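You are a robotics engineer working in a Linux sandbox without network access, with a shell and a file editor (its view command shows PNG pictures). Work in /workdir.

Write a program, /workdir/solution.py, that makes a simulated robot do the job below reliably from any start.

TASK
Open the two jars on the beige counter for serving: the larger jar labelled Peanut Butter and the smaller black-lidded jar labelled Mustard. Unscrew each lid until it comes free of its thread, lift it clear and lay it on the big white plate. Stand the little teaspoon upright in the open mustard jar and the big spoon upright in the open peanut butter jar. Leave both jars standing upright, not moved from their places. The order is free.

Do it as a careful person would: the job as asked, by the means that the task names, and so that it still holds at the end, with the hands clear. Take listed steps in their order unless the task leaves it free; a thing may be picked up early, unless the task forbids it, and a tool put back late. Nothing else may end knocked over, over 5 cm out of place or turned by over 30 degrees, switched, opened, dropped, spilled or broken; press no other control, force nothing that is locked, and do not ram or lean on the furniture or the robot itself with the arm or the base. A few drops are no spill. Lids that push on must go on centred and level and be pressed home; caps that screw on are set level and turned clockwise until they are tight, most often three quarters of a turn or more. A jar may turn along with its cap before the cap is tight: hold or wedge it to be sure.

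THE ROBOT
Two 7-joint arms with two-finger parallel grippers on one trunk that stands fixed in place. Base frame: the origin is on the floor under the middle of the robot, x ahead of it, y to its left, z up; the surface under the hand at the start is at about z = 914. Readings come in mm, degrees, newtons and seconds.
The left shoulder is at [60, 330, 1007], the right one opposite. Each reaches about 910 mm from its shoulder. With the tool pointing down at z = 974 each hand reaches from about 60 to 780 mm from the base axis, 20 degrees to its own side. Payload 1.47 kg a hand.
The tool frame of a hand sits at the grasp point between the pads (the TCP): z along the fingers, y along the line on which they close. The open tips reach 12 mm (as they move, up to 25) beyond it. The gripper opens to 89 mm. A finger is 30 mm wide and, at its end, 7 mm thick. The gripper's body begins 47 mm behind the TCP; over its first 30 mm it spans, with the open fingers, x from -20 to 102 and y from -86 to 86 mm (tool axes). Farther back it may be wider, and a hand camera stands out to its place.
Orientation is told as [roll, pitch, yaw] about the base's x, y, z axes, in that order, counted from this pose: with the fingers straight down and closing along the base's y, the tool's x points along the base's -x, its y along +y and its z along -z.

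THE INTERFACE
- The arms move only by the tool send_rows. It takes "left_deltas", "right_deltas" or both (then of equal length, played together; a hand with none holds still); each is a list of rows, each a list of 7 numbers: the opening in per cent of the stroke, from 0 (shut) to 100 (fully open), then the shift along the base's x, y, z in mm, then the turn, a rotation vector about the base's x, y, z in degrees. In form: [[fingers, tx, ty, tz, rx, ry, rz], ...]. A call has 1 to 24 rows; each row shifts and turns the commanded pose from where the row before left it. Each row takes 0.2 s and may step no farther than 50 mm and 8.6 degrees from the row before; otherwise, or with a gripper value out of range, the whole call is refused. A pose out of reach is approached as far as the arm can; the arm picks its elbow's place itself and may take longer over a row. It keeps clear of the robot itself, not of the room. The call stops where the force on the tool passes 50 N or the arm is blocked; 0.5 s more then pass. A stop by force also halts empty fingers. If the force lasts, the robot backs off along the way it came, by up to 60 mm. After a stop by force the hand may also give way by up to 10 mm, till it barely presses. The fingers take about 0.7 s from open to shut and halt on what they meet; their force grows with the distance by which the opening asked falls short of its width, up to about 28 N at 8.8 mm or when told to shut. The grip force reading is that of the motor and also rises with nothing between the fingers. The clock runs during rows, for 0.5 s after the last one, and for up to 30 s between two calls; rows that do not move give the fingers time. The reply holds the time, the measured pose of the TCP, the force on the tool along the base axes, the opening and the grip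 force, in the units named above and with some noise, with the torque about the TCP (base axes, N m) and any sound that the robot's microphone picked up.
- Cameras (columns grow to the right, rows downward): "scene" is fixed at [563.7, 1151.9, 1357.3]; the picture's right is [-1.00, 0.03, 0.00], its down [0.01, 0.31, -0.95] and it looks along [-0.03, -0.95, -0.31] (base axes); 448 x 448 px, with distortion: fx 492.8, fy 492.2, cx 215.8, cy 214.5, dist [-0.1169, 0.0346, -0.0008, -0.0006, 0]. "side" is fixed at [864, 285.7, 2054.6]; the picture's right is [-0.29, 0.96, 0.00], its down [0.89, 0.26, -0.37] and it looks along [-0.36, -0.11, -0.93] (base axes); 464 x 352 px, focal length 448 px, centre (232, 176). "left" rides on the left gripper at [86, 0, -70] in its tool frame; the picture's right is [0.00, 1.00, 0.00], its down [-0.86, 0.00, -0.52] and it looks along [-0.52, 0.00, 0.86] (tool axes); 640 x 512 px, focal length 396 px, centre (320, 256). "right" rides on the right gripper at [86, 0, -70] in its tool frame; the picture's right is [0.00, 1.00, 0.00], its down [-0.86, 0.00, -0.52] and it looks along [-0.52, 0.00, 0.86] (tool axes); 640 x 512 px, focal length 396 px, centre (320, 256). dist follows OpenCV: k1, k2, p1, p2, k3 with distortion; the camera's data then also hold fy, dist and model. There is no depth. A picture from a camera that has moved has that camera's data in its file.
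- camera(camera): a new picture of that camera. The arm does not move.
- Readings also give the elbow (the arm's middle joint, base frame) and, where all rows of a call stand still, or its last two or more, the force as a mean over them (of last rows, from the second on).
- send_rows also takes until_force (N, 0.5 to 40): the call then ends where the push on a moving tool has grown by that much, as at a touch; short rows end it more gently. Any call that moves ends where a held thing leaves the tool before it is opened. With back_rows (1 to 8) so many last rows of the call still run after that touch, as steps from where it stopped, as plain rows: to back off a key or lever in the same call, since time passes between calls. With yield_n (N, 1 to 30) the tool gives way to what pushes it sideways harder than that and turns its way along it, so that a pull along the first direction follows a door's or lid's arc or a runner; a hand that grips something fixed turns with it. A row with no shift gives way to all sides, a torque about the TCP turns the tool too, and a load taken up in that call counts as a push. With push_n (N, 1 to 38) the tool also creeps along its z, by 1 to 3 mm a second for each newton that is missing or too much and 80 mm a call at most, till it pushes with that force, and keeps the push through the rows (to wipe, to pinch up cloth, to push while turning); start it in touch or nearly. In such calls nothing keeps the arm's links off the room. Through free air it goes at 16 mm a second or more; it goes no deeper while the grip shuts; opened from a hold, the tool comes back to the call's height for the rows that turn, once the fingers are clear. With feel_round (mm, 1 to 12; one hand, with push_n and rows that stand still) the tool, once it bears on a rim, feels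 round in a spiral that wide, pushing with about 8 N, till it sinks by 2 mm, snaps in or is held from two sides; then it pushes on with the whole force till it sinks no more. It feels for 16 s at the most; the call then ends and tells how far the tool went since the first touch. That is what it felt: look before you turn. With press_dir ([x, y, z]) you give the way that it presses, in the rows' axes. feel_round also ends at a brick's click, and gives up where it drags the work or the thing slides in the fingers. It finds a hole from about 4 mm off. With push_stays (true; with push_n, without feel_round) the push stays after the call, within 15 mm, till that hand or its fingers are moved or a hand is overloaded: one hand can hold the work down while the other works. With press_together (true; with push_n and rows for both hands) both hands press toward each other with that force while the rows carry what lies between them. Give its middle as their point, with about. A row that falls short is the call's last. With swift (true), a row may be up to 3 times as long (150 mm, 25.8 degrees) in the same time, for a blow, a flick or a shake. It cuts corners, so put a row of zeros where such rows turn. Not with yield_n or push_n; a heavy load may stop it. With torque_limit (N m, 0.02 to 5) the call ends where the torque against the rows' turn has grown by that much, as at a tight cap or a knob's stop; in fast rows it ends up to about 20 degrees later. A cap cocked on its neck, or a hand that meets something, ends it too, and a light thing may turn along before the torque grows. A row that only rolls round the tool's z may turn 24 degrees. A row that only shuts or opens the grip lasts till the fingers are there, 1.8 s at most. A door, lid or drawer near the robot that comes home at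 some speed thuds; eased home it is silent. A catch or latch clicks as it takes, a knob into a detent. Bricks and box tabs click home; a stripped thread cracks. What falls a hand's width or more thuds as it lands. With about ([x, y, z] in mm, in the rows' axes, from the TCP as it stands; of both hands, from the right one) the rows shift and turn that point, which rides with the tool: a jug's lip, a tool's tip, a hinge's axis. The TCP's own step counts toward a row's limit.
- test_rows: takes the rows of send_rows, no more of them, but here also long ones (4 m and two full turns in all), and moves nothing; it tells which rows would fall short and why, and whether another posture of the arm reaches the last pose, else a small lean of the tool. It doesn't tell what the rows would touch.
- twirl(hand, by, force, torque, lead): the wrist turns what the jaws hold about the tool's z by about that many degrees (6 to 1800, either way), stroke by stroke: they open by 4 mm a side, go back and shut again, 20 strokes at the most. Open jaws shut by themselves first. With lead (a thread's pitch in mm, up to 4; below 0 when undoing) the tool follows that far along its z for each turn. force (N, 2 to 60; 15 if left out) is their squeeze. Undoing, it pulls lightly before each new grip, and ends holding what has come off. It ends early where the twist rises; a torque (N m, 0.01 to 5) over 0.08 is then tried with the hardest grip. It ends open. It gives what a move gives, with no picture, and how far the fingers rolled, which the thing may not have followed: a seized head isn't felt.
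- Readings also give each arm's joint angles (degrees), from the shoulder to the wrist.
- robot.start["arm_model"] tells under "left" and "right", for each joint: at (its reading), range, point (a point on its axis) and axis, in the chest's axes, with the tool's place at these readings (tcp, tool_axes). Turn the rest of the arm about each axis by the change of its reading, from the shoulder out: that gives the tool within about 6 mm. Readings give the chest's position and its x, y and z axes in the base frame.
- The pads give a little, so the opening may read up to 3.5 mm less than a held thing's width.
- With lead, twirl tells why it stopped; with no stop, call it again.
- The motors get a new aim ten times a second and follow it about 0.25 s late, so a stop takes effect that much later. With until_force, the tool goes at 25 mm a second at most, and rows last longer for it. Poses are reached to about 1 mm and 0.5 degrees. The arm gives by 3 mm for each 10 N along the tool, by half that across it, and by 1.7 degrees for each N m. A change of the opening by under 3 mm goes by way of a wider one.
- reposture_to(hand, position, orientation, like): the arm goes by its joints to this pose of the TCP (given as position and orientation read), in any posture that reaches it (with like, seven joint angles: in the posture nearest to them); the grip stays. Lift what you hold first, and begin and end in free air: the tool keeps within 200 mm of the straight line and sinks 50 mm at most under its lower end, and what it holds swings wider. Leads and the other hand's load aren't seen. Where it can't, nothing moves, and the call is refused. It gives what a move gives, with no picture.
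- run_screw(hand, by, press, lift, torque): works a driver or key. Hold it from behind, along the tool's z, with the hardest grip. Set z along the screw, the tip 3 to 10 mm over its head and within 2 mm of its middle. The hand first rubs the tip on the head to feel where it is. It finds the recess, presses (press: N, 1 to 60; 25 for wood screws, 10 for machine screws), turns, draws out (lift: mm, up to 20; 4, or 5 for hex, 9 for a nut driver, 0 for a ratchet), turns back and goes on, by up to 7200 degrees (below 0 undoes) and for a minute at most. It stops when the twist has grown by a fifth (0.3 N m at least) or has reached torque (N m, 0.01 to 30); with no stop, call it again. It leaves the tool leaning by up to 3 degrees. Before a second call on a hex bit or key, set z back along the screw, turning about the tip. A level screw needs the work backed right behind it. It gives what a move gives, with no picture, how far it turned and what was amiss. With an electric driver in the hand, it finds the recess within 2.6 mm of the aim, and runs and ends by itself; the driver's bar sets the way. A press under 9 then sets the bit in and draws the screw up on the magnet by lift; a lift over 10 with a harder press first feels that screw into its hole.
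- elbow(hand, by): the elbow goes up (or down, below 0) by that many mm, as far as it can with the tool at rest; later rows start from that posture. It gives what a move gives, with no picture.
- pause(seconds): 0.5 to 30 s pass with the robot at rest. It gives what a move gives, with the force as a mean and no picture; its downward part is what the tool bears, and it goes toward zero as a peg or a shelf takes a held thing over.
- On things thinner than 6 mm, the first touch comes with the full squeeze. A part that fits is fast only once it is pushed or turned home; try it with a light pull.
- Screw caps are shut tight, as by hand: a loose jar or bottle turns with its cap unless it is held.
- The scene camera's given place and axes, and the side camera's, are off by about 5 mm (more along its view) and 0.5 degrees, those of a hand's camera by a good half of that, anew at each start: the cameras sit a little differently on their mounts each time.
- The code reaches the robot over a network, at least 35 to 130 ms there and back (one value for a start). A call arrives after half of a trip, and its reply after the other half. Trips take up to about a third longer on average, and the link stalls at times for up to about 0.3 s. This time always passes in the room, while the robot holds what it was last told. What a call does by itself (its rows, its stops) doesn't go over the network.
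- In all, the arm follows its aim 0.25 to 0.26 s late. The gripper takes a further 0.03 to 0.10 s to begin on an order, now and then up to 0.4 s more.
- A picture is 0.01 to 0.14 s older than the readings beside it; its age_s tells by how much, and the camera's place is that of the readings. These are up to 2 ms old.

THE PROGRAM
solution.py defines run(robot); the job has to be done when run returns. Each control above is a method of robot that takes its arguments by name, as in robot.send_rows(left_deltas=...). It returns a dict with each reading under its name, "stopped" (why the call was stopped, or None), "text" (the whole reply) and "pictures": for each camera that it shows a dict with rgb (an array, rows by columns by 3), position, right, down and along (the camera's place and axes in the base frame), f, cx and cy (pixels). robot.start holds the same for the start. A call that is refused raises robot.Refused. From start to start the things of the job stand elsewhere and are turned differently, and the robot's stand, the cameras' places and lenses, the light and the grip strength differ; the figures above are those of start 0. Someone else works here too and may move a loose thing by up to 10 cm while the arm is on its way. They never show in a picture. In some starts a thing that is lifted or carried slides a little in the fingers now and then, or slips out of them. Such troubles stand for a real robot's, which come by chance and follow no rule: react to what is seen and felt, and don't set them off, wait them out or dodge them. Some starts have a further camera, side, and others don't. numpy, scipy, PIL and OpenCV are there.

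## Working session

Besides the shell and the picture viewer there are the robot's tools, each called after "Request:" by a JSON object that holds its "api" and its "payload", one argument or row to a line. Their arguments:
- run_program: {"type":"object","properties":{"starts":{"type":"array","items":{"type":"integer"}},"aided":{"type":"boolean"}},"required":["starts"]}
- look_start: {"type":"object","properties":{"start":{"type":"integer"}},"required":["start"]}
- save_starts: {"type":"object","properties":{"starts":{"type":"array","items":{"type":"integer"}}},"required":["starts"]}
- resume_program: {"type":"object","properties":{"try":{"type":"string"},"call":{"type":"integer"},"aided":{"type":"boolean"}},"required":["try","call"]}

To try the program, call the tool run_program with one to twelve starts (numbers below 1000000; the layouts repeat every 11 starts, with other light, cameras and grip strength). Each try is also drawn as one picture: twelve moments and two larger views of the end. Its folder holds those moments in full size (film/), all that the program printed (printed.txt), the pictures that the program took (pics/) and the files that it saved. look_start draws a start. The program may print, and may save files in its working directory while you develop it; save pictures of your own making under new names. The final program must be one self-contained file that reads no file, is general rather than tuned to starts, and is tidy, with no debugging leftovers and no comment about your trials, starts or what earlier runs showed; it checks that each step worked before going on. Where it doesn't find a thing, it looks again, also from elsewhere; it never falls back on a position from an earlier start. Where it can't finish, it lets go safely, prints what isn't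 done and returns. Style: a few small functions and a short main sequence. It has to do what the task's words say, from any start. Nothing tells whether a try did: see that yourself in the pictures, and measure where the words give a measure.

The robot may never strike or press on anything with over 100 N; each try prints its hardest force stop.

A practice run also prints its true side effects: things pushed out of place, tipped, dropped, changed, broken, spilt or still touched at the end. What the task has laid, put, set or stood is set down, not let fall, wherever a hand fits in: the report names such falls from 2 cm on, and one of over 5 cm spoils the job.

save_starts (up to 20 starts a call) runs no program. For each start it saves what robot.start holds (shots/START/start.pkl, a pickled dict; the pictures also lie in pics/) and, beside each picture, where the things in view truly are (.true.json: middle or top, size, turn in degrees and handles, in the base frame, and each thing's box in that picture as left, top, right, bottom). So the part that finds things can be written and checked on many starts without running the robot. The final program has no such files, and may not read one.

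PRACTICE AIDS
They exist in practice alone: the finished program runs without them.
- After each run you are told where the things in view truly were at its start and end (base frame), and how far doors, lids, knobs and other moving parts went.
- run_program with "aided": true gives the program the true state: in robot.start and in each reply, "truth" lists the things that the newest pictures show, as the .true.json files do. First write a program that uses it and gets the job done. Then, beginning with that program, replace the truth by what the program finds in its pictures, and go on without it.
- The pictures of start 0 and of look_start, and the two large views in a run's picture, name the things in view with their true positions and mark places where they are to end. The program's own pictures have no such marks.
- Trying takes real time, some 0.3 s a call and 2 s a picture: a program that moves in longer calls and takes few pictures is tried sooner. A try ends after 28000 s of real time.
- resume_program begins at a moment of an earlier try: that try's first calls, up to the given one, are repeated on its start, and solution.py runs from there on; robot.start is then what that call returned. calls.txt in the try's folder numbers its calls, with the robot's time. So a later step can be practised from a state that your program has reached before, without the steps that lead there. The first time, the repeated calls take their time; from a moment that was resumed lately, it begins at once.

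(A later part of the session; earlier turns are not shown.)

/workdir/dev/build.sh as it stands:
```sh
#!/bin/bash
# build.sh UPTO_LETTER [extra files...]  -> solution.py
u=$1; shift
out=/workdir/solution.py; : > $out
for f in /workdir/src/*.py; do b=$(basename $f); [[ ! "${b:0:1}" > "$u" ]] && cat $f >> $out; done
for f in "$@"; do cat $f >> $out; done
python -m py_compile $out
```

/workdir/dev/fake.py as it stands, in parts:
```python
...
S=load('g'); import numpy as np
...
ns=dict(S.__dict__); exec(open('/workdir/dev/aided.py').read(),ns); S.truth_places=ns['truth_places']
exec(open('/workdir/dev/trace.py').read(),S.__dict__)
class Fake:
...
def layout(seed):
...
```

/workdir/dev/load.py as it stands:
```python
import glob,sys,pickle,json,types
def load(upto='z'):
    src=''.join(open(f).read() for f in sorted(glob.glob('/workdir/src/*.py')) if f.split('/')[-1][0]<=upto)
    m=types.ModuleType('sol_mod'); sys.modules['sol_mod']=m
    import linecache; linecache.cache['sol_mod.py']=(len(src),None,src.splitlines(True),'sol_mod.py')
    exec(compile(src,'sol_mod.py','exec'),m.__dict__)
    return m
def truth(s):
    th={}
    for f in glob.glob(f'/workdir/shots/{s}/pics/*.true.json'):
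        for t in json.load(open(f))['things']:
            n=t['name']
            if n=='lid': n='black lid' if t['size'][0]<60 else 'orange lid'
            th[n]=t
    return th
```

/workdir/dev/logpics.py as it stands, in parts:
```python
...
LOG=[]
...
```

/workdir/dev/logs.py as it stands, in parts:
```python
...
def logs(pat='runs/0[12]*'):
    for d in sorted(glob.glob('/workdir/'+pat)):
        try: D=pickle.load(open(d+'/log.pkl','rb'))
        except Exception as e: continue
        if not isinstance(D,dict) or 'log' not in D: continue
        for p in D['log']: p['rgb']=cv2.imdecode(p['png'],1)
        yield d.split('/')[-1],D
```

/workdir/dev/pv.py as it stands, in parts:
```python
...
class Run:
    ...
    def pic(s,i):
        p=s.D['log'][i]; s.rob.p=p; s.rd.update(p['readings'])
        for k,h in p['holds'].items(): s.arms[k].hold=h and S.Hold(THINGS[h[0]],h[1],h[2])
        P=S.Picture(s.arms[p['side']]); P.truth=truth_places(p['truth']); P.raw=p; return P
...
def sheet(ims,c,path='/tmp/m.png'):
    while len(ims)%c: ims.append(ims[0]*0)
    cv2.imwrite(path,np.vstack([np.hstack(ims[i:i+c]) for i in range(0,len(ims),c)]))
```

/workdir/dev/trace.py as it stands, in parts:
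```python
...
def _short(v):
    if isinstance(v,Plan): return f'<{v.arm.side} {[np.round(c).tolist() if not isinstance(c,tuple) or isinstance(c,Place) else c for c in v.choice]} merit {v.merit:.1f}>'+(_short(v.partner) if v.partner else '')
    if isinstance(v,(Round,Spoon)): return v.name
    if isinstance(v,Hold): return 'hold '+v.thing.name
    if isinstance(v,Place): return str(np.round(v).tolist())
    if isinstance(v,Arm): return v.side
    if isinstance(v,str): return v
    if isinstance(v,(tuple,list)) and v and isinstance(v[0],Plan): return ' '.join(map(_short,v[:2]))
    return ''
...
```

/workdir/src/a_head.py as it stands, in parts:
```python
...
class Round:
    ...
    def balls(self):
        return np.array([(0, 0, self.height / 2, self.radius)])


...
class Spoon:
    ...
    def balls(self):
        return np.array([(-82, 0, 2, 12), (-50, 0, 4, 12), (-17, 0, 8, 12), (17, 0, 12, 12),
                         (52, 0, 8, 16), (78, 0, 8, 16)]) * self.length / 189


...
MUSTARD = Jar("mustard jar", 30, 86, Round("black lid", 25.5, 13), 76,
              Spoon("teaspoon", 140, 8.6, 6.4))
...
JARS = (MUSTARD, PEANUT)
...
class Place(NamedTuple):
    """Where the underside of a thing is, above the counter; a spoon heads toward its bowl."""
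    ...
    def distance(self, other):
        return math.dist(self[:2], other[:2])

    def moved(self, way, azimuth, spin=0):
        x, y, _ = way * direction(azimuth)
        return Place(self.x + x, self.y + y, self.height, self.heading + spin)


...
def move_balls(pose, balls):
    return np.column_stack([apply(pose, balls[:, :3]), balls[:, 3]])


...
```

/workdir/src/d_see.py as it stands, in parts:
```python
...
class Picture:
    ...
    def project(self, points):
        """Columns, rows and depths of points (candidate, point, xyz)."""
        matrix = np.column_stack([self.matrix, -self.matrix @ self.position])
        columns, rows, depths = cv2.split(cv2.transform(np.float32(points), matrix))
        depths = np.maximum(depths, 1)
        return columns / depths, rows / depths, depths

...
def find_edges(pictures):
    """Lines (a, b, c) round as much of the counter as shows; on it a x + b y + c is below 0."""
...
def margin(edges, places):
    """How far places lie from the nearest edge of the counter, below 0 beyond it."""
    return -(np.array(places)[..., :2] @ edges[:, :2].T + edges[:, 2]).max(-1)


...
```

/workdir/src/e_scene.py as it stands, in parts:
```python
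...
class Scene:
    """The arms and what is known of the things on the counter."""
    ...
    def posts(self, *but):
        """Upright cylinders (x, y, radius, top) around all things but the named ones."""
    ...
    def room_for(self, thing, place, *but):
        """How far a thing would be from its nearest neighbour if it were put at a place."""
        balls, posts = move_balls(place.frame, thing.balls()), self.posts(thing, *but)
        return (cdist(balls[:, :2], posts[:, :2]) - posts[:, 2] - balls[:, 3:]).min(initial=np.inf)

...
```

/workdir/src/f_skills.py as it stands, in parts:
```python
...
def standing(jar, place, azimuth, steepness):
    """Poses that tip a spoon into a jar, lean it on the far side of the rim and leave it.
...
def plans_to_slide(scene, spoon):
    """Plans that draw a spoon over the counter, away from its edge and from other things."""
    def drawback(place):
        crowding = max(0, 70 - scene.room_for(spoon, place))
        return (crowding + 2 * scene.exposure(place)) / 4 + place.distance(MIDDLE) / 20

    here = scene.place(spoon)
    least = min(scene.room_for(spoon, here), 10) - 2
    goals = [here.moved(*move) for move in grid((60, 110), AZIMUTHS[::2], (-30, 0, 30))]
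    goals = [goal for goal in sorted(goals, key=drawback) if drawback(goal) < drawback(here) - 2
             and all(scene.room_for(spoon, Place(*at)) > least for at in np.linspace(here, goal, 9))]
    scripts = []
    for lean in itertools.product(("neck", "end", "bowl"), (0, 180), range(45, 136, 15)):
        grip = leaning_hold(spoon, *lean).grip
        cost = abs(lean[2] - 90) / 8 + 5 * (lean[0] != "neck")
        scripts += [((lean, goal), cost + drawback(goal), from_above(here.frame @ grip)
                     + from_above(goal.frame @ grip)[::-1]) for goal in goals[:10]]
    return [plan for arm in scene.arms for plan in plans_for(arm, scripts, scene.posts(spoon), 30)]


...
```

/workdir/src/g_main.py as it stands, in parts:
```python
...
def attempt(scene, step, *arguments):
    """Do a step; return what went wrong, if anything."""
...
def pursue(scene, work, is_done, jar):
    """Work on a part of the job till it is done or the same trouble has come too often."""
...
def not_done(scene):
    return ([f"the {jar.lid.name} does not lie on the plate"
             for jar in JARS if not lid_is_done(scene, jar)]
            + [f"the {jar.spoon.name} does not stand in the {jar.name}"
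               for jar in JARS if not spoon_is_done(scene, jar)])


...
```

```bash
cd /workdir; export OMP_NUM_THREADS=1 OPENBLAS_NUM_THREADS=1; python - <<'E'
s=open('src/f_skills.py').read()
old='''    goals = [goal for goal in sorted(goals, key=drawback) if drawback(goal) < drawback(here) - 2
             and all(scene.room_for(spoon, Place(*at)) > least for at in np.linspace(here, goal, 9))]
'''
new='''    goals = [goal for goal in sorted(goals, key=drawback) if drawback(goal) < drawback(here) - 2
             and all(scene.room_for(spoon, Place(*on)) > least for on in np.linspace(here, goal))]
'''
assert old in s; open('src/f_skills.py','w').write(s.replace(old,new))
E
cat > dev/fake2.py <<'E'
"""planning test: a spoon that has come to lie against something, lids already on the plate"""
import sys; sys.path.insert(0,'/workdir/dev')
from fake import *
import warnings; warnings.simplefilter('ignore')
S.Scene.survey=lambda self: None
for seed in map(int,sys.argv[1:]):
    rng=np.random.default_rng(seed); st,P=layout(seed%11); S.RNG=np.random.default_rng(seed)
    jar=S.JARS[int(rng.random()<.35)]; sp=jar.spoon
    for k,j in enumerate(S.JARS): P[j.lid]=P[S.PLATE].moved(38,90+180*k)._replace(height=6)
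    if jar==S.PEANUT: del P[S.MUSTARD.spoon]
    r=Fake(st,P); sc=S.Scene(r); sc.places=P; sc.in_doubt=False; sc.edges=S.find_edges(sc.arms)
    if jar==S.PEANUT: sc.standing.add(S.MUSTARD.spoon)
    while True:
        other=[jar,jar,jar,jar,S.PLATE,S.JARS[jar==S.MUSTARD]][rng.integers(6)]
        az=rng.uniform(0,360); pl=P[other].moved(other.radius+rng.uniform(0,70),az)._replace(heading=rng.uniform(0,360))
        b=S.move_balls(pl.frame,sp.balls()); posts=np.array([(*P[t][:2],t.radius) for t in P if isinstance(t,S.Round) and P[t].height==0])
        room=(S.cdist(b[:,:2],posts[:,:2])-posts[:,2]-b[:,3:]).min()
        if -5<room<10 and S.margin(sc.edges,pl)>0 and pl.x<880: break
    P[sp]=pl; buf=io.StringIO(); t=time.process_time()
    rel=np.linalg.inv(pl.frame)@P[other].frame
    with contextlib.redirect_stdout(buf): S.pursue(sc,S.work_on_spoon,S.spoon_is_done,jar)
    txt=buf.getvalue()
    print(seed,'OK  ' if sp in sc.standing else 'FAIL',sp.name,np.round(pl).tolist(),other.name[:5],'at',rel[:2,3].round(),'cpu %.0f'%(time.process_time()-t),'shift',txt.count('shift_spoon'),[l.split('<')[1].split('>')[0] for l in txt.splitlines() if 'slide_spoon' in l and '<' in l],txt.count('slide_spoon'),dict(S.Counter(l[9:] for l in txt.splitlines() if l.startswith('Trouble'))),flush=True)
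E
python - <<'E'
s=open('/workdir/dev/trace.py').read()
s=s.replace("    if isinstance(v,(tuple,list)) and v and isinstance(v[0],Plan): return ' '.join(map(_short,v[:2]))","    if isinstance(v,(tuple,list)) and v and isinstance(v[0],Plan): return _short(max(v,key=lambda p:p.merit))")
open('/workdir/dev/trace.py','w').write(s)
E
timeout 560 python dev/fake2.py $(seq 0 2 50) > /tmp/f1.txt 2>&1 & timeout 560 python dev/fake2.py $(seq 1 2 51) > /tmp/f2.txt 2>&1; wait; cat /tmp/f1.txt /tmp/f2.txt | cut -c1-330
```

```text
0 OK   teaspoon [487.0, -183.0, 0.0, 1.0] musta at [-79.  36.] cpu 13 shift 1 [] 0 {}
2 OK   big spoon [344.0, -214.0, 0.0, 20.0] peanu at [24. 46.] cpu 24 shift 1 ["left [('end', 0, 75), [404.0, -214.0, 0.0, 20.0]] merit -96.1", "right [('bowl', 0, 105), [514.0, -214.0, 0.0, -10.0]] merit -27.8"] 2 {}
4 OK   teaspoon [689.0, 186.0, 0.0, 172.0] plate at [-180.  -80.] cpu 12 shift 1 [] 0 {}
6 OK   teaspoon [414.0, -83.0, 0.0, 355.0] musta at [ 41. -38.] cpu 8 shift 0 ["left [('end', 0, 75), [509.0, -28.0, 0.0, 325.0]] merit -14.4"] 1 {}
8 FAIL big spoon [546.0, -198.0, 0.0, 93.0] peanu at [-10. -55.] cpu 15 shift 6 [] 6 {'there is no way to reach the big spoon': 6}
10 OK   teaspoon [386.0, -187.0, 0.0, 185.0] musta at [ 16. -37.] cpu 8 shift 0 ["right [('end', 180, 105), [496.0, -187.0, 0.0, 215.0]] merit -22.0"] 1 {}
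12 OK   big spoon [432.0, -145.0, 0.0, 41.0] musta at [-58. -51.] cpu 12 shift 1 ["left [('bowl', 0, 90), [484.0, -115.0, 0.0, 11.0]] merit -33.8"] 1 {}
14 OK   teaspoon [616.0, -262.0, 0.0, 231.0] musta at [-84. -34.] cpu 11 shift 1 [] 0 {}
16 OK   teaspoon [434.0, -330.0, 0.0, 142.0] musta at [  5. -41.] cpu 6 shift 0 ["right [('end', 180, 120), [489.0, -426.0, 0.0, 172.0]] merit -42.6"] 1 {}
18 OK   teaspoon [462.0, -109.0, 0.0, 341.0] musta at [-89.  23.] cpu 11 shift 1 [] 0 {}
20 OK   big spoon [676.0, -4.0, 0.0, 292.0] plate at [ 24. 147.] cpu 8 shift 1 ["left [('end', 0, 60), [566.0, -4.0, 0.0, 262.0]] merit -16.8"] 1 {}
22 OK   teaspoon [586.0, 98.0, 0.0, 247.0] plate at [-53. 140.] cpu 8 shift 1 ["left [('bowl', 180, 60), [531.0, 3.0, 0.0, 247.0]] merit -33.7"] 1 {}
24 OK   big spoon [411.0, -146.0, 0.0, 136.0] peanu at [32. 53.] cpu 11 shift 1 [] 0 {}
26 OK   teaspoon [462.0, 79.0, 0.0, 61.0] musta at [ 54. -51.] cpu 12 shift 0 ["left [('end', 180, 90), [462.0, 19.0, 0.0, 91.0]] merit -42.3", "right [('neck', 0, 90), [517.0, -77.0, 0.0, 61.0]] merit -6.5"] 2 {}
28 OK   teaspoon [492.0, -120.0, 0.0, 124.0] musta at [19. 36.] cpu 5 shift 0 [] 0 {}
30 OK   big spoon [531.0, -264.0, 0.0, 182.0] peanu at [-72. -55.] cpu 8 shift 1 [] 0 {}
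32 OK   big spoon [329.0, -114.0, 0.0, 247.0] musta at [19. 49.] cpu 12 shift 0 ["right [('end', 180, 105), [384.0, -19.0, 0.0, 217.0]] merit -62.3", "right [('neck', 180, 90), [494.0, -19.0, 0.0, 187.0]] merit -5.9"] 2 {}
34 OK   big spoon [593.0, 182.0, 0.0, 62.0] plate at [ -89. -156.] cpu 7 shift 1 [] 0 {}
36 OK   big spoon [471.0, 297.0, 0.0, 315.0] peanu at [50. 58.] cpu 23 shift 0 ["left [('end', 0, 75), [526.0, 201.0, 0.0, 345.0]] merit -38.9"] 1 {}
38 OK   teaspoon [464.0, -343.0, 0.0, 45.0] musta at [28. 40.] cpu 9 shift 0 ["right [('end', 180, 120), [559.0, -398.0, 0.0, 15.0]] merit -35.3"] 1 {}
40 OK   teaspoon [417.0, -70.0, 0.0, 249.0] musta at [  0. -34.] cpu 8 shift 0 ["left [('end', 0, 75), [512.0, -15.0, 0.0, 279.0]] merit -20.4"] 1 {}
42 OK   teaspoon [553.0, -330.0, 0.0, 298.0] musta at [ 5. 34.] cpu 12 shift 1 ["right [('end', 180, 105), [457.0, -275.0, 0.0, 268.0]] merit -30.1"] 1 {}
44 OK   big spoon [470.0, 134.0, 0.0, 108.0] peanu at [ -2. -53.] cpu 9 shift 1 ["right [('end', 0, 60), [470.0, 24.0, 0.0, 138.0]] merit -27.3"] 1 {}
46 OK   teaspoon [382.0, -222.0, 0.0, 336.0] musta at [ 39. -62.] cpu 10 shift 1 ["right [('bowl', 180, 45), [434.0, -252.0, 0.0, 336.0]] merit -82.7"] 1 {}
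48 OK   teaspoon [721.0, 265.0, 0.0, 65.0] plate at [  45. -154.] cpu 3 shift 0 [] 0 {}
50 OK   teaspoon [434.0, -90.0, 0.0, 40.0] musta at [ -8. -38.] cpu 9 shift 0 ["left [('bowl', 180, 60), [489.0, 5.0, 0.0, 40.0]] merit -35.3"] 1 {}
1 OK   teaspoon [780.0, -113.0, 0.0, 184.0] plate at [  81. -149.] cpu 13 shift 1 [] 0 {}
3 OK   big spoon [587.0, 260.0, 0.0, 202.0] peanu at [ 21. -54.] cpu 10 shift 1 ["left [('end', 180, 90), [532.0, 165.0, 0.0, 202.0]] merit -34.6"] 1 {}
5 OK   teaspoon [508.0, 167.0, 0.0, 16.0] plate at [  85. -138.] cpu 3 shift 0 [] 0 {}
7 OK   teaspoon [430.0, -61.0, 0.0, 58.0] musta at [-21.  40.] cpu 9 shift 0 ["left [('bowl', 180, 60), [525.0, -6.0, 0.0, 88.0]] merit -12.1"] 1 {}
9 OK   teaspoon [526.0, -293.0, 0.0, 23.0] musta at [ 44. -46.] cpu 4 shift 0 [] 0 {}
11 OK   big spoon [485.0, 83.0, 0.0, 294.0] peanu at [-45.  60.] cpu 10 shift 1 [] 0 {}
13 OK   teaspoon [808.0, -78.0, 0.0, 28.0] plate at [ 15. 152.] cpu 18 shift 2 ["right [('end', 0, 60), [753.0, -174.0, 0.0, 28.0]] merit -57.1"] 1 {}
15 OK   teaspoon [443.0, 68.0, 0.0, 7.0] musta at [93. 22.] cpu 9 shift 0 ["right [('neck', 180, 105), [498.0, -27.0, 0.0, -23.0]] merit -9.9"] 1 {}
17 OK   teaspoon [400.0, -144.0, 0.0, 77.0] musta at [ 31. -47.] cpu 22 shift 1 ["left [('end', 180, 90), [400.0, -34.0, 0.0, 47.0]] merit -79.9", "left [('neck', 180, 75), [495.0, 21.0, 0.0, 77.0]] merit -15.4"] 2 {}
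19 OK   teaspoon [691.0, -257.0, 0.0, 157.0] peanu at [103. -13.] cpu 10 shift 1 [] 0 {}
21 OK   teaspoon [426.0, -158.0, 0.0, 40.0] musta at [-40.  44.] cpu 13 shift 1 [] 0 {}
23 OK   teaspoon [446.0, -263.0, 0.0, 225.0] musta at [-14. -46.] cpu 9 shift 0 ["right [('bowl', 180, 60), [541.0, -208.0, 0.0, 255.0]] merit -34.3"] 1 {}
25 OK   big spoon [585.0, 404.0, 0.0, 283.0] peanu at [ 90. -60.] cpu 4 shift 0 [] 0 {}
27 OK   teaspoon [515.0, -367.0, 0.0, 109.0] musta at [87. 34.] cpu 5 shift 0 [] 0 {}
29 OK   big spoon [465.0, 129.0, 0.0, 137.0] peanu at [42. 51.] cpu 13 shift 1 [] 0 {}
31 OK   teaspoon [362.0, -48.0, 0.0, 153.0] peanu at [ 10. -53.] cpu 7 shift 0 ["right [('end', 180, 120), [457.0, -103.0, 0.0, 183.0]] merit -25.5"] 1 {}
33 OK   teaspoon [447.0, -174.0, 0.0, 212.0] musta at [ 20. -43.] cpu 7 shift 0 ["right [('end', 180, 105), [542.0, -119.0, 0.0, 242.0]] merit -16.9"] 1 {}
35 FAIL big spoon [375.0, -224.0, 0.0, 61.0] peanu at [42. 51.] cpu 38 shift 6 [] 6 {'there is no way to reach the big spoon': 6}
37 OK   teaspoon [602.0, 157.0, 0.0, 252.0] musta at [ 75. -48.] cpu 10 shift 1 [] 0 {}
39 OK   teaspoon [461.0, -189.0, 0.0, 62.0] musta at [54. 38.] cpu 10 shift 0 ["right [('end', 180, 90), [556.0, -134.0, 0.0, 92.0]] merit -24.1"] 1 {}
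41 FAIL teaspoon [603.0, -29.0, 0.0, 145.0] plate at [   4. -143.] cpu 43 shift 6 [] 6 {'there is no way to reach the teaspoon': 6}
43 OK   teaspoon [455.0, -140.0, 0.0, 211.0] musta at [ 81. -36.] cpu 4 shift 0 [] 0 {}
45 FAIL teaspoon [590.0, 136.0, 0.0, 38.0] plate at [  12. -144.] cpu 45 shift 6 [] 6 {'there is no way to reach the teaspoon': 6}
47 OK   teaspoon [559.0, -205.0, 0.0, 220.0] musta at [-82.  31.] cpu 12 shift 1 [] 0 {}
49 OK   teaspoon [495.0, -290.0, 0.0, 284.0] musta at [ -5. -40.] cpu 11 shift 1 ["right [('end', 180, 120), [550.0, -195.0, 0.0, 314.0]] merit -30.5"] 1 {}
51 OK   teaspoon [420.0, -46.0, 0.0, 130.0] musta at [13. 34.] cpu 8 shift 0 ["right [('end', 0, 60), [530.0, -46.0, 0.0, 100.0]] merit -12.7"] 1 {}
```

```bash
cd /workdir; awk '{print}' runs/041_start103/calls.txt | sed -n '1,3p;205,250p' | cut -c1-170
```

```text
1 1.1 s pause
2 2.2 s pause
3 4.3 s reposture_to
205 391.1 s reposture_to
206 392.2 s pause
207 392.3 s camera
208 424.3 s reposture_to
209 425.4 s pause
210 425.4 s camera
211 430.4 s pause
212 431.5 s pause
213 434.7 s reposture_to
214 435.8 s pause
215 435.9 s camera
216 438.5 s reposture_to
217 439.6 s pause
218 439.6 s camera
219 442.9 s reposture_to
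220 444.0 s pause
221 444.1 s camera
222 446.7 s reposture_to
223 447.8 s pause
224 447.9 s camera
225 451.1 s reposture_to
226 452.3 s pause
227 452.4 s camera
228 454.0 s reposture_to
229 455.1 s pause
230 455.2 s camera
231 485.2 s reposture_to
232 487.6 s reposture_to
233 490.4 s reposture_to
234 491.5 s pause
235 491.6 s camera
236 496.1 s pause
237 497.2 s pause
238 500.5 s reposture_to
239 501.6 s pause
240 501.7 s camera
241 503.8 s reposture_to
242 504.9 s pause
243 504.9 s camera
244 507.6 s reposture_to
245 508.7 s pause
246 508.8 s camera
247 511.2 s reposture_to
248 512.3 s pause
249 512.4 s camera
250 515.8 s reposture_to
```

```bash
cd /workdir; cat > dev/e5.py <<'E'


# ---- practice only: the spoons alone, the lids taken as laid
def run(robot):
    scene = Scene(robot)
    scene.laid |= {jar.lid for jar in JARS}
    for jar in JARS:
        pursue(scene, work_on_spoon, spoon_is_done, jar)
    print(not_done(scene))
    for jar in JARS:
        scene.standing.discard(jar.spoon)
        attempt(scene, look_into, jar)
    print(not_done(scene))
_is=is_standing
def is_standing(picture,jar,place):
    r=_is(picture,jar,place); print('   standing',len(LOG)-1,jar.name,r); return r
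E
dev/build.sh g dev/logpics.py dev/trace.py dev/st0.py dev/e5.py
```

```text
(no output)
```

Request:
{"api": "resume_program", "payload": {
  "try": "041_start103",
  "call": 210,
  "aided": true
}}

```text
start 103: the program ran to its end; ended at 1957 s after 688 calls; force stops 0; side effects: none; picture: runs/042_start103/film.png
truly, at the start (base frame, mm): peanut butter jar middle [564.0, 266.0, 969.0], turned -27.0 degrees; dinner plate middle [879.0, 240.0, 926.0], turned 161.0 degrees; mustard jar middle [533.0, 101.0, 957.0], turned -16.0 degrees; teaspoon middle [573.0, -97.0, 921.0], turned 12.0 degrees; spoon middle [521.0, 456.0, 923.0], turned -90.0 degrees; lid middle [533.0, 101.0, 997.0], turned -16.0 degrees; lid middle [564.0, 266.0, 1017.0], turned -27.0 degrees
truly, at the end (base frame, mm): peanut butter jar middle [565.0, 265.0, 969.0], turned -26.0 degrees; dinner plate middle [879.0, 240.0, 926.0], turned 161.0 degrees; mustard jar middle [533.0, 101.0, 957.0], turned -16.0 degrees; teaspoon middle [542.0, 108.0, 986.0], turned -97.0 degrees; spoon middle [557.0, 278.0, 1000.0], turned -58.0 degrees; lid middle [850.0, 225.0, 930.0], turned -11.0 degrees; lid middle [898.0, 279.0, 927.0], turned -15.0 degrees
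truly, parts that move: utensil drawer slides from 0 (shut) to 380 (open) mm: 0 at the start, 0 to 0 on the way, 0 at the end; towel drawer slides from 0 (shut) to 380 (open) mm: 0 at the start, 0 to 0 on the way, 0 at the end; cutlery drawer slides from 0 (shut) to 380 (open) mm: 0 at the start, 0 to 0 on the way, 0 at the end
[-58.   2. -15.  84. -66. -25.  -5.] [ 96. -24. -72.  -7. -49.  20.  24.]
   standing 88 peanut butter jar False
   standing 89 peanut butter jar False
[1278] look_into  peanut butter jar !! Trouble('the big spoon is not to be seen')
Trouble: the big spoon is not to be seen
   survey 96 orang:3 shake:2 musta:1 big s:- plate:3 peanu:2 black:3
   swing off left [-57.  -3.  12.  77.  22.  83. -43.] [ 18.   0. -17.  -0.  -2.  -0.   1.]
   survey 104 orang:2 shake:1 musta:1 big s:- plate:3 peanu:2 black:3
   standing 104 peanut butter jar False
   standing 105 peanut butter jar False
   standing 106 peanut butter jar False
[1436] look_into  peanut butter jar !! Trouble('the big spoon is not to be seen')
Trouble: the big spoon is not to be seen
   survey 113 orang:1 shake:3 musta:3 big s:- plate:3 peanu:3 black:3
   survey 121 orang:1 shake:1 musta:3 big s:- plate:3 peanu:2 black:3
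   standing 121 peanut butter jar False
   standing 122 peanut butter jar False
   standing 123 peanut butter jar False
[1591] look_into  peanut butter jar !! Trouble('the big spoon is not to be seen')
Trouble: the big spoon is not to be seen
   survey 130 orang:FALSE shake:2 musta:1 big s:- plate:3 peanu:3 black:FALSE
   survey 138 orang:2 shake:1 musta:1 big s:- plate:3 peanu:2 black:3
   standing 138 peanut butter jar False
   standing 139 peanut butter jar False
   standing 140 peanut butter jar False
[1736] look_into  peanut butter jar !! Trouble('the big spoon is not to be seen')
Trouble: the big spoon is not to be seen
   survey 147 orang:1 shake:3 musta:4 big s:- plate:3 peanu:2 black:2
   survey 155 orang:1 shake:1 musta:4 big s:- plate:3 peanu:2 black:3
   standing 155 peanut butter jar False
   standing 156 peanut butter jar False
   standing 157 peanut butter jar False
[1883] look_into  peanut butter jar !! Trouble('the big spoon is not to be seen')
Trouble: the big spoon is not to be seen
['the big spoon does not stand in the peanut butter jar']
   swing off right [ 78.   2.  -8. 121. -93.  68. 122.] [-16.   0.  16.   0.  -0.   0.  -0.]
   standing 158 mustard jar True
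   standing 159 mustard jar False
   standing 160 mustard jar True
[1927] look_into mustard jar ->  cpu 9.8 
   standing 161 peanut butter jar False
   standing 162 peanut butter jar False
   standing 163 peanut butter jar False
[1956] look_into  peanut butter jar !! Trouble('the big spoon is not to be seen')
Trouble: the big spoon is not to be seen
['the big spoon does not stand in the peanut butter jar']
```

```bash
cd /workdir; cut -c1-230 runs/042_start103/printed.txt | head -50; cat dev/sheet.py dev/logs.py
```

```text
   survey 6 orang:1 shake:3 musta:2 big s:3 plate:3 teasp:3 black:2 peanu:2
[505] slide_spoon teaspoon <left [('neck', 180, 90), [535.0, -10.0, 0.0, 172.0]] merit -5.0> ->  cpu 1.2 
[527] pick_up <left [539.0, -11.0, 0.0, 173.0] merit -1.4> hold teaspoon ->  cpu 0.6 
   standing 10 mustard jar False
[552] stand_spoon  mustard jar left !! Trouble('the teaspoon does not stand in the mustard jar')
Trouble: the teaspoon does not stand in the mustard jar
   survey 17 orang:1 shake:3 musta:4 big s:3 plate:2 teasp:- black:2 peanu:2
   swing off right [-53.  -3.   8.  77.  22.  83. -43.] [ 17.  -0. -16.   1.  -1.  -1.   0.]
   survey 25 orang:1 shake:1 musta:3 big s:3 plate:3 teasp:- black:2 peanu:2
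   standing 25 mustard jar True
   swing off left [-31. -14.  15. 108. -49.  -7.  40.] [-90. -30.  37. -21. -25. -45.  73.]
   standing 26 mustard jar True
[698] look_into mustard jar ->  cpu 4.4 
[725] pick_up  <left [523.0, 455.0, 0.0, 270.0] merit -1.2> hold big spoon !! Trouble('the left hand has no proper hold of the big spoon')
Trouble: the left hand has no proper hold of the big spoon
   survey 35 orang:2 shake:3 musta:1 big s:3 plate:3 peanu:2 black:3
   near 36 big spoon err [ -4.1   6.    0.  359.5] was off 6
[798] slide_spoon big spoon <left [('neck', 180, 105), [555.0, 461.0, 0.0, 308.0]] merit -28.2> ->  cpu 0.7 
   STOP left stopped in row 7 (left hand): the held thing left the tool; the commanded pose is now the measured one [ 529.   485.2 1021.5]
[818] pick_up  <left [546.0, 464.0, 0.0, 304.0] merit -1.5> hold big spoon !! Trouble('the left hand did not get through: stopped in row 7 (left hand): the held thing left the tool; the commanded pose is now the measured one')
Trouble: the left hand did not get through: stopped in row 7 (left hand): the held thing left the tool; the commanded pose is now the measured one
   survey 45 orang:1 shake:3 musta:3 big s:3 plate:3 peanu:2 black:2
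[880] pick_up <left [542.0, 457.0, 0.0, 299.0] merit -1.7> hold big spoon ->  cpu 0.4 
[881] stand_spoon  peanut butter jar left !! Trouble('the left arm was stopped: stopped (left hand): the held thing left the tool; the commanded pose is now the measured one')
Trouble: the left arm was stopped: stopped (left hand): the held thing left the tool; the commanded pose is now the measured one
   survey 53 orang:1 shake:3 musta:4 big s:1 plate:3 peanu:2 black:2
   near 54 big spoon err [-12.4  10.6   0.  360.4] was off 1
[943] pick_up <left [537.0, 503.0, 0.0, 318.0] merit -1.9> hold big spoon ->  cpu 0.5 
   standing 55 peanut butter jar False
[972] stand_spoon  peanut butter jar left !! Trouble('the big spoon does not stand in the peanut butter jar')
Trouble: the big spoon does not stand in the peanut butter jar
   survey 62 orang:1 shake:3 musta:3 big s:- plate:3 peanu:3 black:1
   survey 70 orang:1 shake:1 musta:3 big s:- plate:3 peanu:3 black:3
   standing 70 peanut butter jar False
   standing 71 peanut butter jar False
   standing 72 peanut butter jar False
[1114] look_into  peanut butter jar !! Trouble('the big spoon is not to be seen')
Trouble: the big spoon is not to be seen
   survey 79 orang:3 shake:2 musta:2 big s:- plate:3 peanu:3 black:3
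   survey 87 orang:2 shake:1 musta:1 big s:- plate:3 peanu:2 black:3
   standing 87 peanut butter jar False
   swing off left [-45. -11.  -8.  80. -34.  37. -22.] [ 87. -22. -42.  -4. -54.  29.  16.]
   swing off left [-58.   2. -15.  84. -66. -25.  -5.] [ 96. -24. -72.  -7. -49.  20.  24.]
   standing 88 peanut butter jar False
   standing 89 peanut butter jar False
[1278] look_into  peanut butter jar !! Trouble('the big spoon is not to be seen')
Trouble: the big spoon is not to be seen
   survey 96 orang:3 shake:2 musta:1 big s:- plate:3 peanu:2 black:3
   swing off left [-57.  -3.  12.  77.  22.  83. -43.] [ 18.   0. -17.  -0.  -2.  -0.   1.]
   survey 104 orang:2 shake:1 musta:1 big s:- plate:3 peanu:2 black:3
import sys,glob,cv2,numpy as np,json
# sheet.py RUN first last [scale] : hand pictures that aren't survey views
run,a,b=sys.argv[1],int(sys.argv[2]),int(sys.argv[3]); k=float(sys.argv[4]) if len(sys.argv)>4 else .6
ims=[]
for f in sorted(glob.glob(f'/workdir/runs/{run}/pics/*.png')):
    n=f.split('/')[-1][:-4]; i=int(n.split('_')[0])
    j=json.load(open(f[:-4]+'.json'))
    if a<=i<=b and i>0 and j['position'][2]<1290:
        im=cv2.resize(cv2.imread(f),None,fx=k,fy=k,interpolation=cv2.INTER_AREA); cv2.putText(im,n,(4,18),0,.6,(0,0,255),2); ims.append(im)
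c=int(1920//ims[0].shape[1])
while len(ims)%c: ims.append(ims[0]*0)
cv2.imwrite('/tmp/m.png',np.vstack([np.hstack(ims[i:i+c]) for i in range(0,len(ims),c)]))
import pickle,glob,cv2,numpy as np
def logs(pat='runs/0[12]*'):
    for d in sorted(glob.glob('/workdir/'+pat)):
        try: D=pickle.load(open(d+'/log.pkl','rb'))
        except Exception as e: continue
        if not isinstance(D,dict) or 'log' not in D: continue
        for p in D['log']: p['rgb']=cv2.imdecode(p['png'],1)
        yield d.split('/')[-1],D
```

View /workdir/runs/042_start103/film.png

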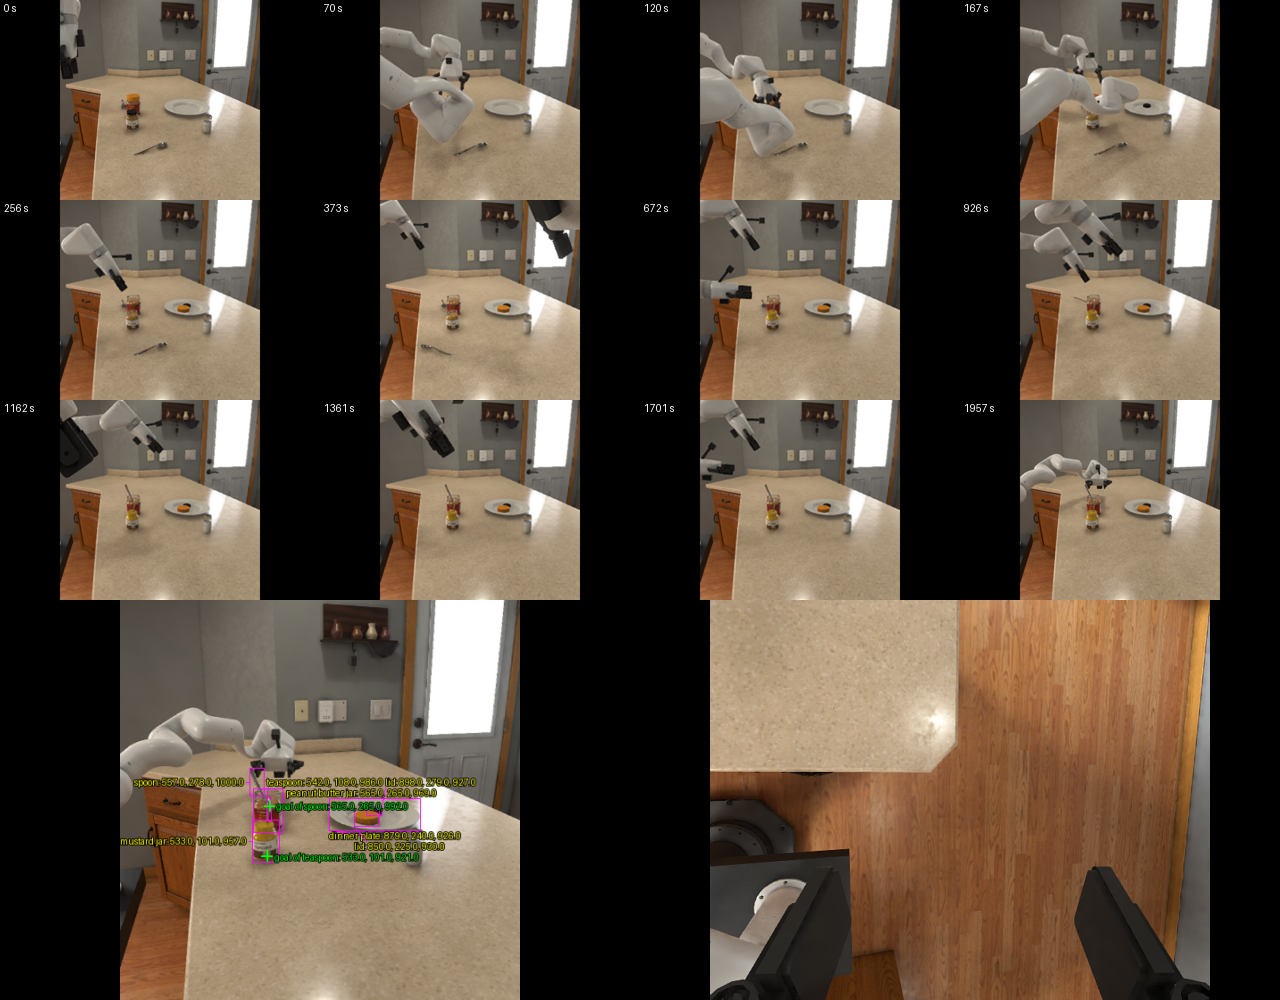

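```bash
cd /workdir/dev; export OMP_NUM_THREADS=1 OPENBLAS_NUM_THREADS=1; grep -h "swing off" ../runs/*/printed.txt | awk '{print}' | python -c "
import sys,re
for l in sys.stdin:
    v=[abs(float(x)) for x in re.findall(r'-?\d+\.',l.split('] [')[1])]
    if max(v)>30: print(l.strip())"; cat > /tmp/v.py <<'E'
import sys; sys.path.insert(0,'/workdir/dev')
from pv import *
for name,D in logs('runs/042*'):
    ims=[]
    for i in (10,25,26,55,70,71,72,159,36,54):
        p=D['log'][i]; im=p['rgb'][...,::-1].copy(); cv2.putText(im,str(i),(5,25),0,1,(0,0,255),2); ims.append(cv2.resize(im,None,fx=.75,fy=.75,interpolation=cv2.INTER_AREA))
        print(i,[(t['name'],t['centre'],t['yaw'],t['tilt']) for t in p['truth'] if 'spoon' in t['name']])
    sheet(ims,4)
E
python /tmp/v.py
```

```text
swing off right [ 11.  -3.   5. 140.   2. -47.  -1.] [113. -54. -77.  -6.  29. -18. -77.]
swing off left [ -9. -54.  32. 160.  35. -10.  -8.] [ 14.  11.  -2. -10.  49. -12. -50.]
swing off left [-31. -14.  15. 108. -49.  -7.  40.] [-90. -30.  37. -21. -25. -45.  73.]
swing off left [-45. -11.  -8.  80. -34.  37. -22.] [ 87. -22. -42.  -4. -54.  29.  16.]
swing off left [-58.   2. -15.  84. -66. -25.  -5.] [ 96. -24. -72.  -7. -49.  20.  24.]
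10 [('teaspoon', [542.0, 108.0, 986.0], -97.0, 100), ('spoon', [521.0, 456.0, 923.0], -90.0, 0)]
25 [('teaspoon', [542.0, 108.0, 986.0], -97.0, 100), ('spoon', [521.0, 456.0, 923.0], -90.0, 0)]
26 [('teaspoon', [542.0, 108.0, 986.0], -97.0, 100), ('spoon', [521.0, 456.0, 923.0], -90.0, 0)]
55 [('teaspoon', [542.0, 108.0, 986.0], -97.0, 100), ('spoon', [557.0, 278.0, 1000.0], -58.0, 62)]
70 [('teaspoon', [542.0, 108.0, 986.0], -97.0, 100), ('spoon', [557.0, 278.0, 1000.0], -58.0, 62)]
71 [('teaspoon', [542.0, 108.0, 986.0], -97.0, 100), ('spoon', [557.0, 278.0, 1000.0], -58.0, 62)]
72 [('teaspoon', [542.0, 108.0, 986.0], -97.0, 100), ('spoon', [557.0, 278.0, 1000.0], -58.0, 62)]
159 [('teaspoon', [542.0, 108.0, 986.0], -97.0, 100), ('spoon', [557.0, 278.0, 1000.0], -58.0, 62)]
36 [('teaspoon', [542.0, 108.0, 986.0], -97.0, 100), ('spoon', [550.0, 458.0, 923.0], -55.0, 14)]
54 [('teaspoon', [542.0, 108.0, 986.0], -97.0, 100), ('spoon', [536.0, 502.0, 924.0], -40.0, 177)]
```

View /tmp/m.png

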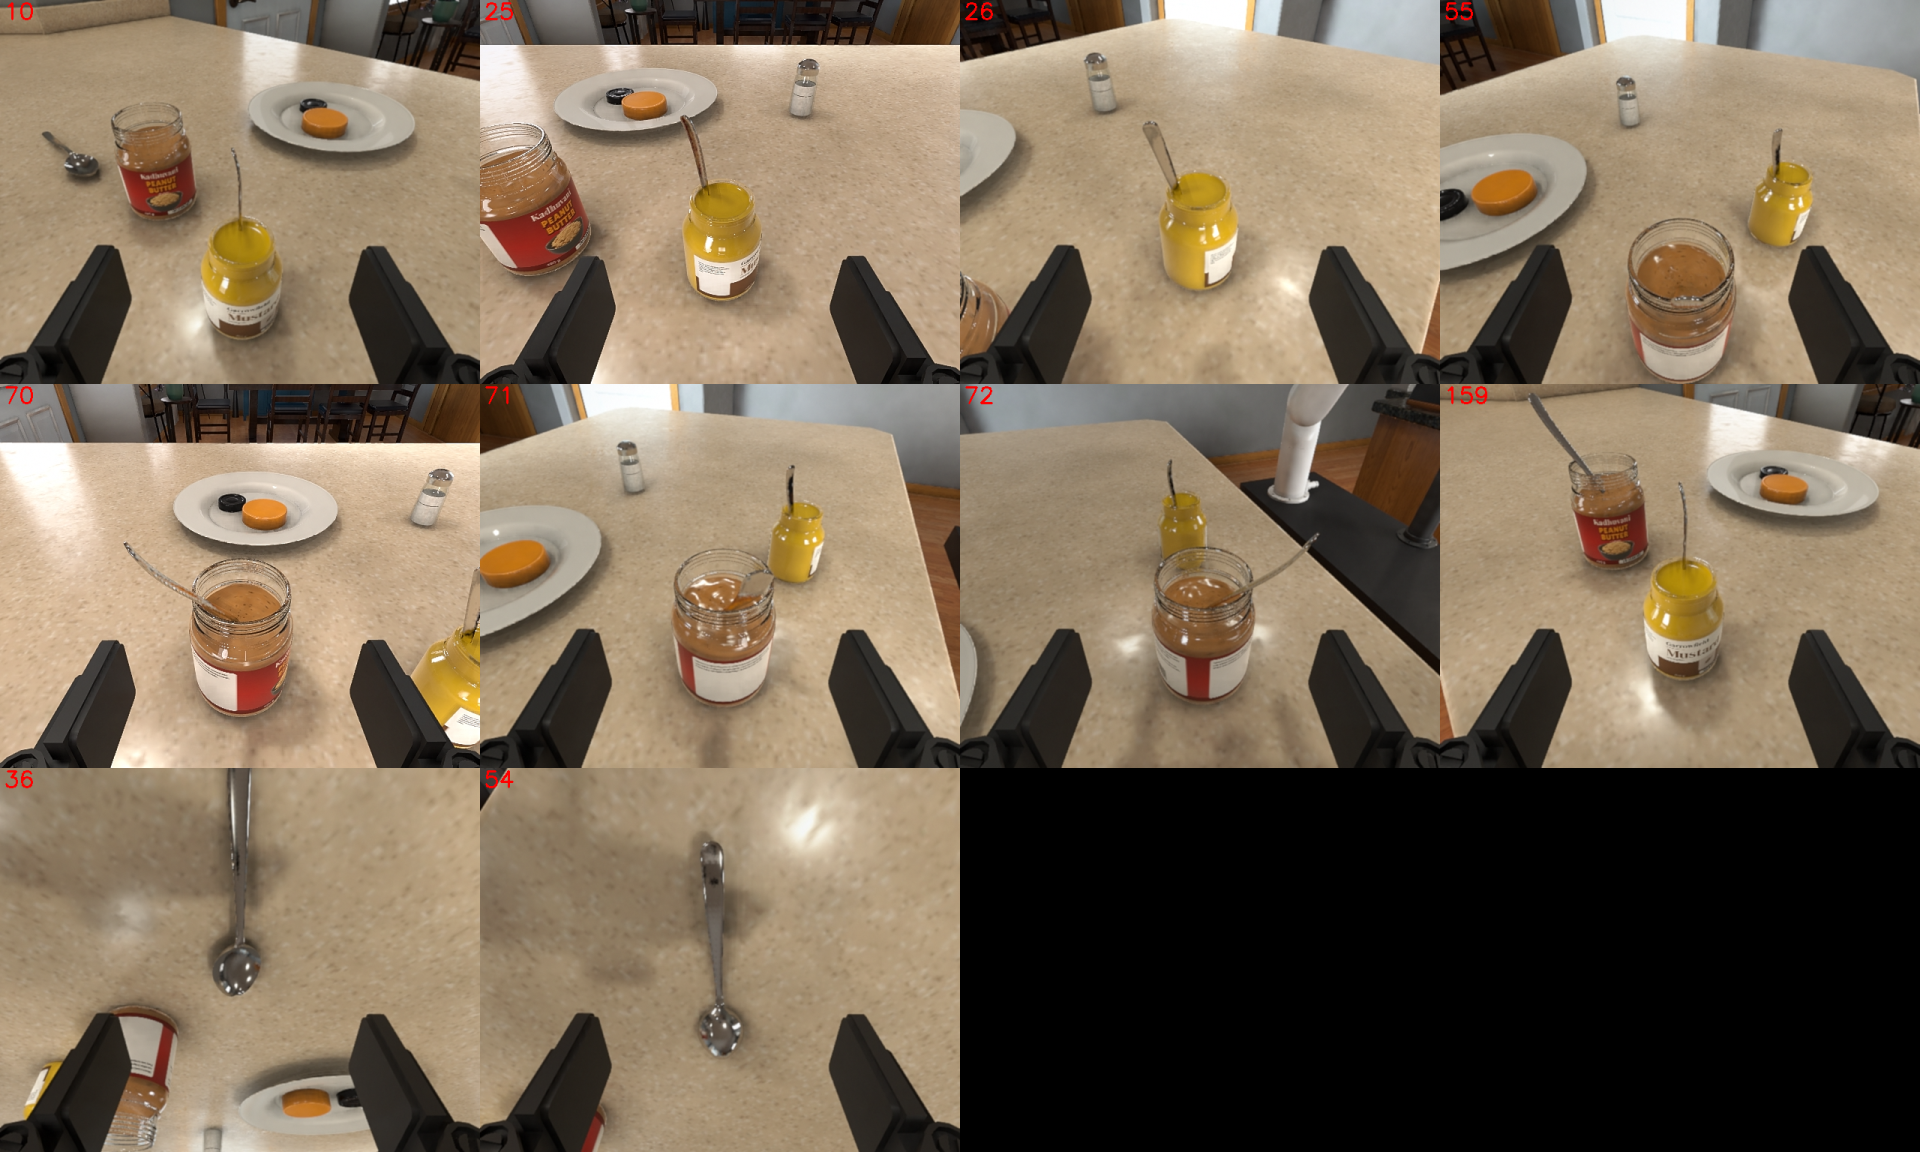

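```bash
cd /workdir/dev; export OMP_NUM_THREADS=1 OPENBLAS_NUM_THREADS=1; cat > p21.py <<'E'
"""collects standing views (positives and negatives) into one small pickle"""
from pv import *
out=[]
for d in sorted(glob.glob('/workdir/runs/0[234]*')):
    for name,D in logs('runs/'+d.split('/')[-1]):
        if 'model' not in D or 'holds' not in D['log'][0]: continue
        R=Run(D); prev=None
        for i,p in enumerate(D['log']):
            by=[b for b in p['by'] if b in('stand_spoon','look_into')]
            if not by or not p['truth']: prev=None; continue
            try: P=R.pic(i)
            except Exception as e: print(name,i,e); continue
            def off(j):
                c,r,_=P.project(np.array([[[*P.truth[j][:2],914+j.height]]])); return np.hypot(c-320,r-256).item()
            jar=min([j for j in S.JARS if j in P.truth],key=off); pl=P.truth[jar]
            st=[t for t in p['truth'] if t['name']==('teaspoon' if jar==S.MUSTARD else 'spoon') and pl.distance(t['centre'])<30 and t['centre'][2]>960]
            out.append(dict(name=name,i=i,by=by[0],jar=jar.name,place=tuple(pl),stands=bool(st),model=D['model'],fit=R.arms[p['side']].camera_fit,p={k:v for k,v in p.items() if k!='rgb'}))
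pickle.dump(out,open('/workdir/dev/standing.pkl','wb'))
for o in out: print(o['name'],o['i'],o['by'][:5],o['jar'][:4],o['stands'],end=' | ')
E
python p21.py
```

```text
021_start10 15 stand must True | 021_start10 16 stand must True | 021_start10 18 stand pean True | 021_start10 19 stand pean True | 021_start12 13 stand must True | 021_start12 14 stand must True | 021_start12 23 stand pean True | 021_start12 24 stand pean True | 021_start3 19 stand must True | 021_start3 20 stand must True | 021_start3 22 stand pean True | 021_start3 23 stand pean True | 021_start4 17 stand must True | 021_start4 18 stand must True | 021_start4 20 stand pean True | 021_start4 21 stand pean True | 021_start5 36 stand pean True | 021_start5 37 stand pean True | 021_start7 13 stand must True | 021_start7 14 stand must True | 021_start7 18 stand pean True | 021_start7 19 stand pean True | 024_start0 16 stand must True | 024_start0 19 stand pean True | 024_start1 16 stand must True | 024_start1 22 stand pean True | 024_start10 27 stand must True | 024_start10 30 stand pean False | 024_start2 16 stand must True | 024_start2 19 stand pean True | 024_start3 16 stand must True | 024_start3 19 stand pean True | 024_start4 16 stand must True | 024_start4 19 stand pean True | 024_start5 24 stand must True | 024_start5 54 stand pean True | 024_start6 16 stand must True | 024_start6 19 stand pean True | 024_start7 24 stand must True | 024_start7 30 stand pean True | 024_start8 24 stand must True | 024_start8 35 stand pean True | 024_start9 32 stand must True | 024_start9 35 stand pean True | 038_start0 16 stand must True | 038_start0 19 stand pean True | 038_start1 16 stand must True | 038_start1 62 stand pean True | 038_start5 67 stand must True | 038_start5 73 stand pean True | 038_start9 16 stand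 must True | 038_start9 19 stand pean True | 039_start22 16 stand must True | 039_start22 27 stand pean True | 039_start25 16 stand must True | 039_start25 27 stand pean True | 039_start29 24 stand must True | 039_start29 30 stand pean True | 041_start102 54 look_ must False | 041_start102 55 look_ must False | 041_start102 56 look_ must False | 041_start102 71 look_ must False | 041_start102 82 stand pean True | 041_start103 82 stand pean True | 041_start108 16 stand must True | 041_start108 19 stand pean True | 042_start103 10 stand must True | 042_start103 25 look_ must True | 042_start103 26 look_ must True | 042_start103 55 stand pean True | 042_start103 70 look_ pean True | 042_start103 71 look_ pean True | 042_start103 72 look_ pean True | 042_start103 87 look_ pean True | 042_start103 88 look_ pean True | 042_start103 89 look_ pean True | 042_start103 104 look_ pean True | 042_start103 105 look_ pean True | 042_start103 106 look_ pean True | 042_start103 121 look_ pean True | 042_start103 122 look_ pean True | 042_start103 123 look_ pean True | 042_start103 138 look_ pean True | 042_start103 139 look_ pean True | 042_start103 140 look_ pean True | 042_start103 155 look_ pean True | 042_start103 156 look_ pean True | 042_start103 157 look_ pean True | 042_start103 158 look_ must True | 042_start103 159 look_ must True | 042_start103 160 look_ must True | 042_start103 161 look_ pean True | 042_start103 162 look_ pean True | 042_start103 163 look_ pean True | 
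```

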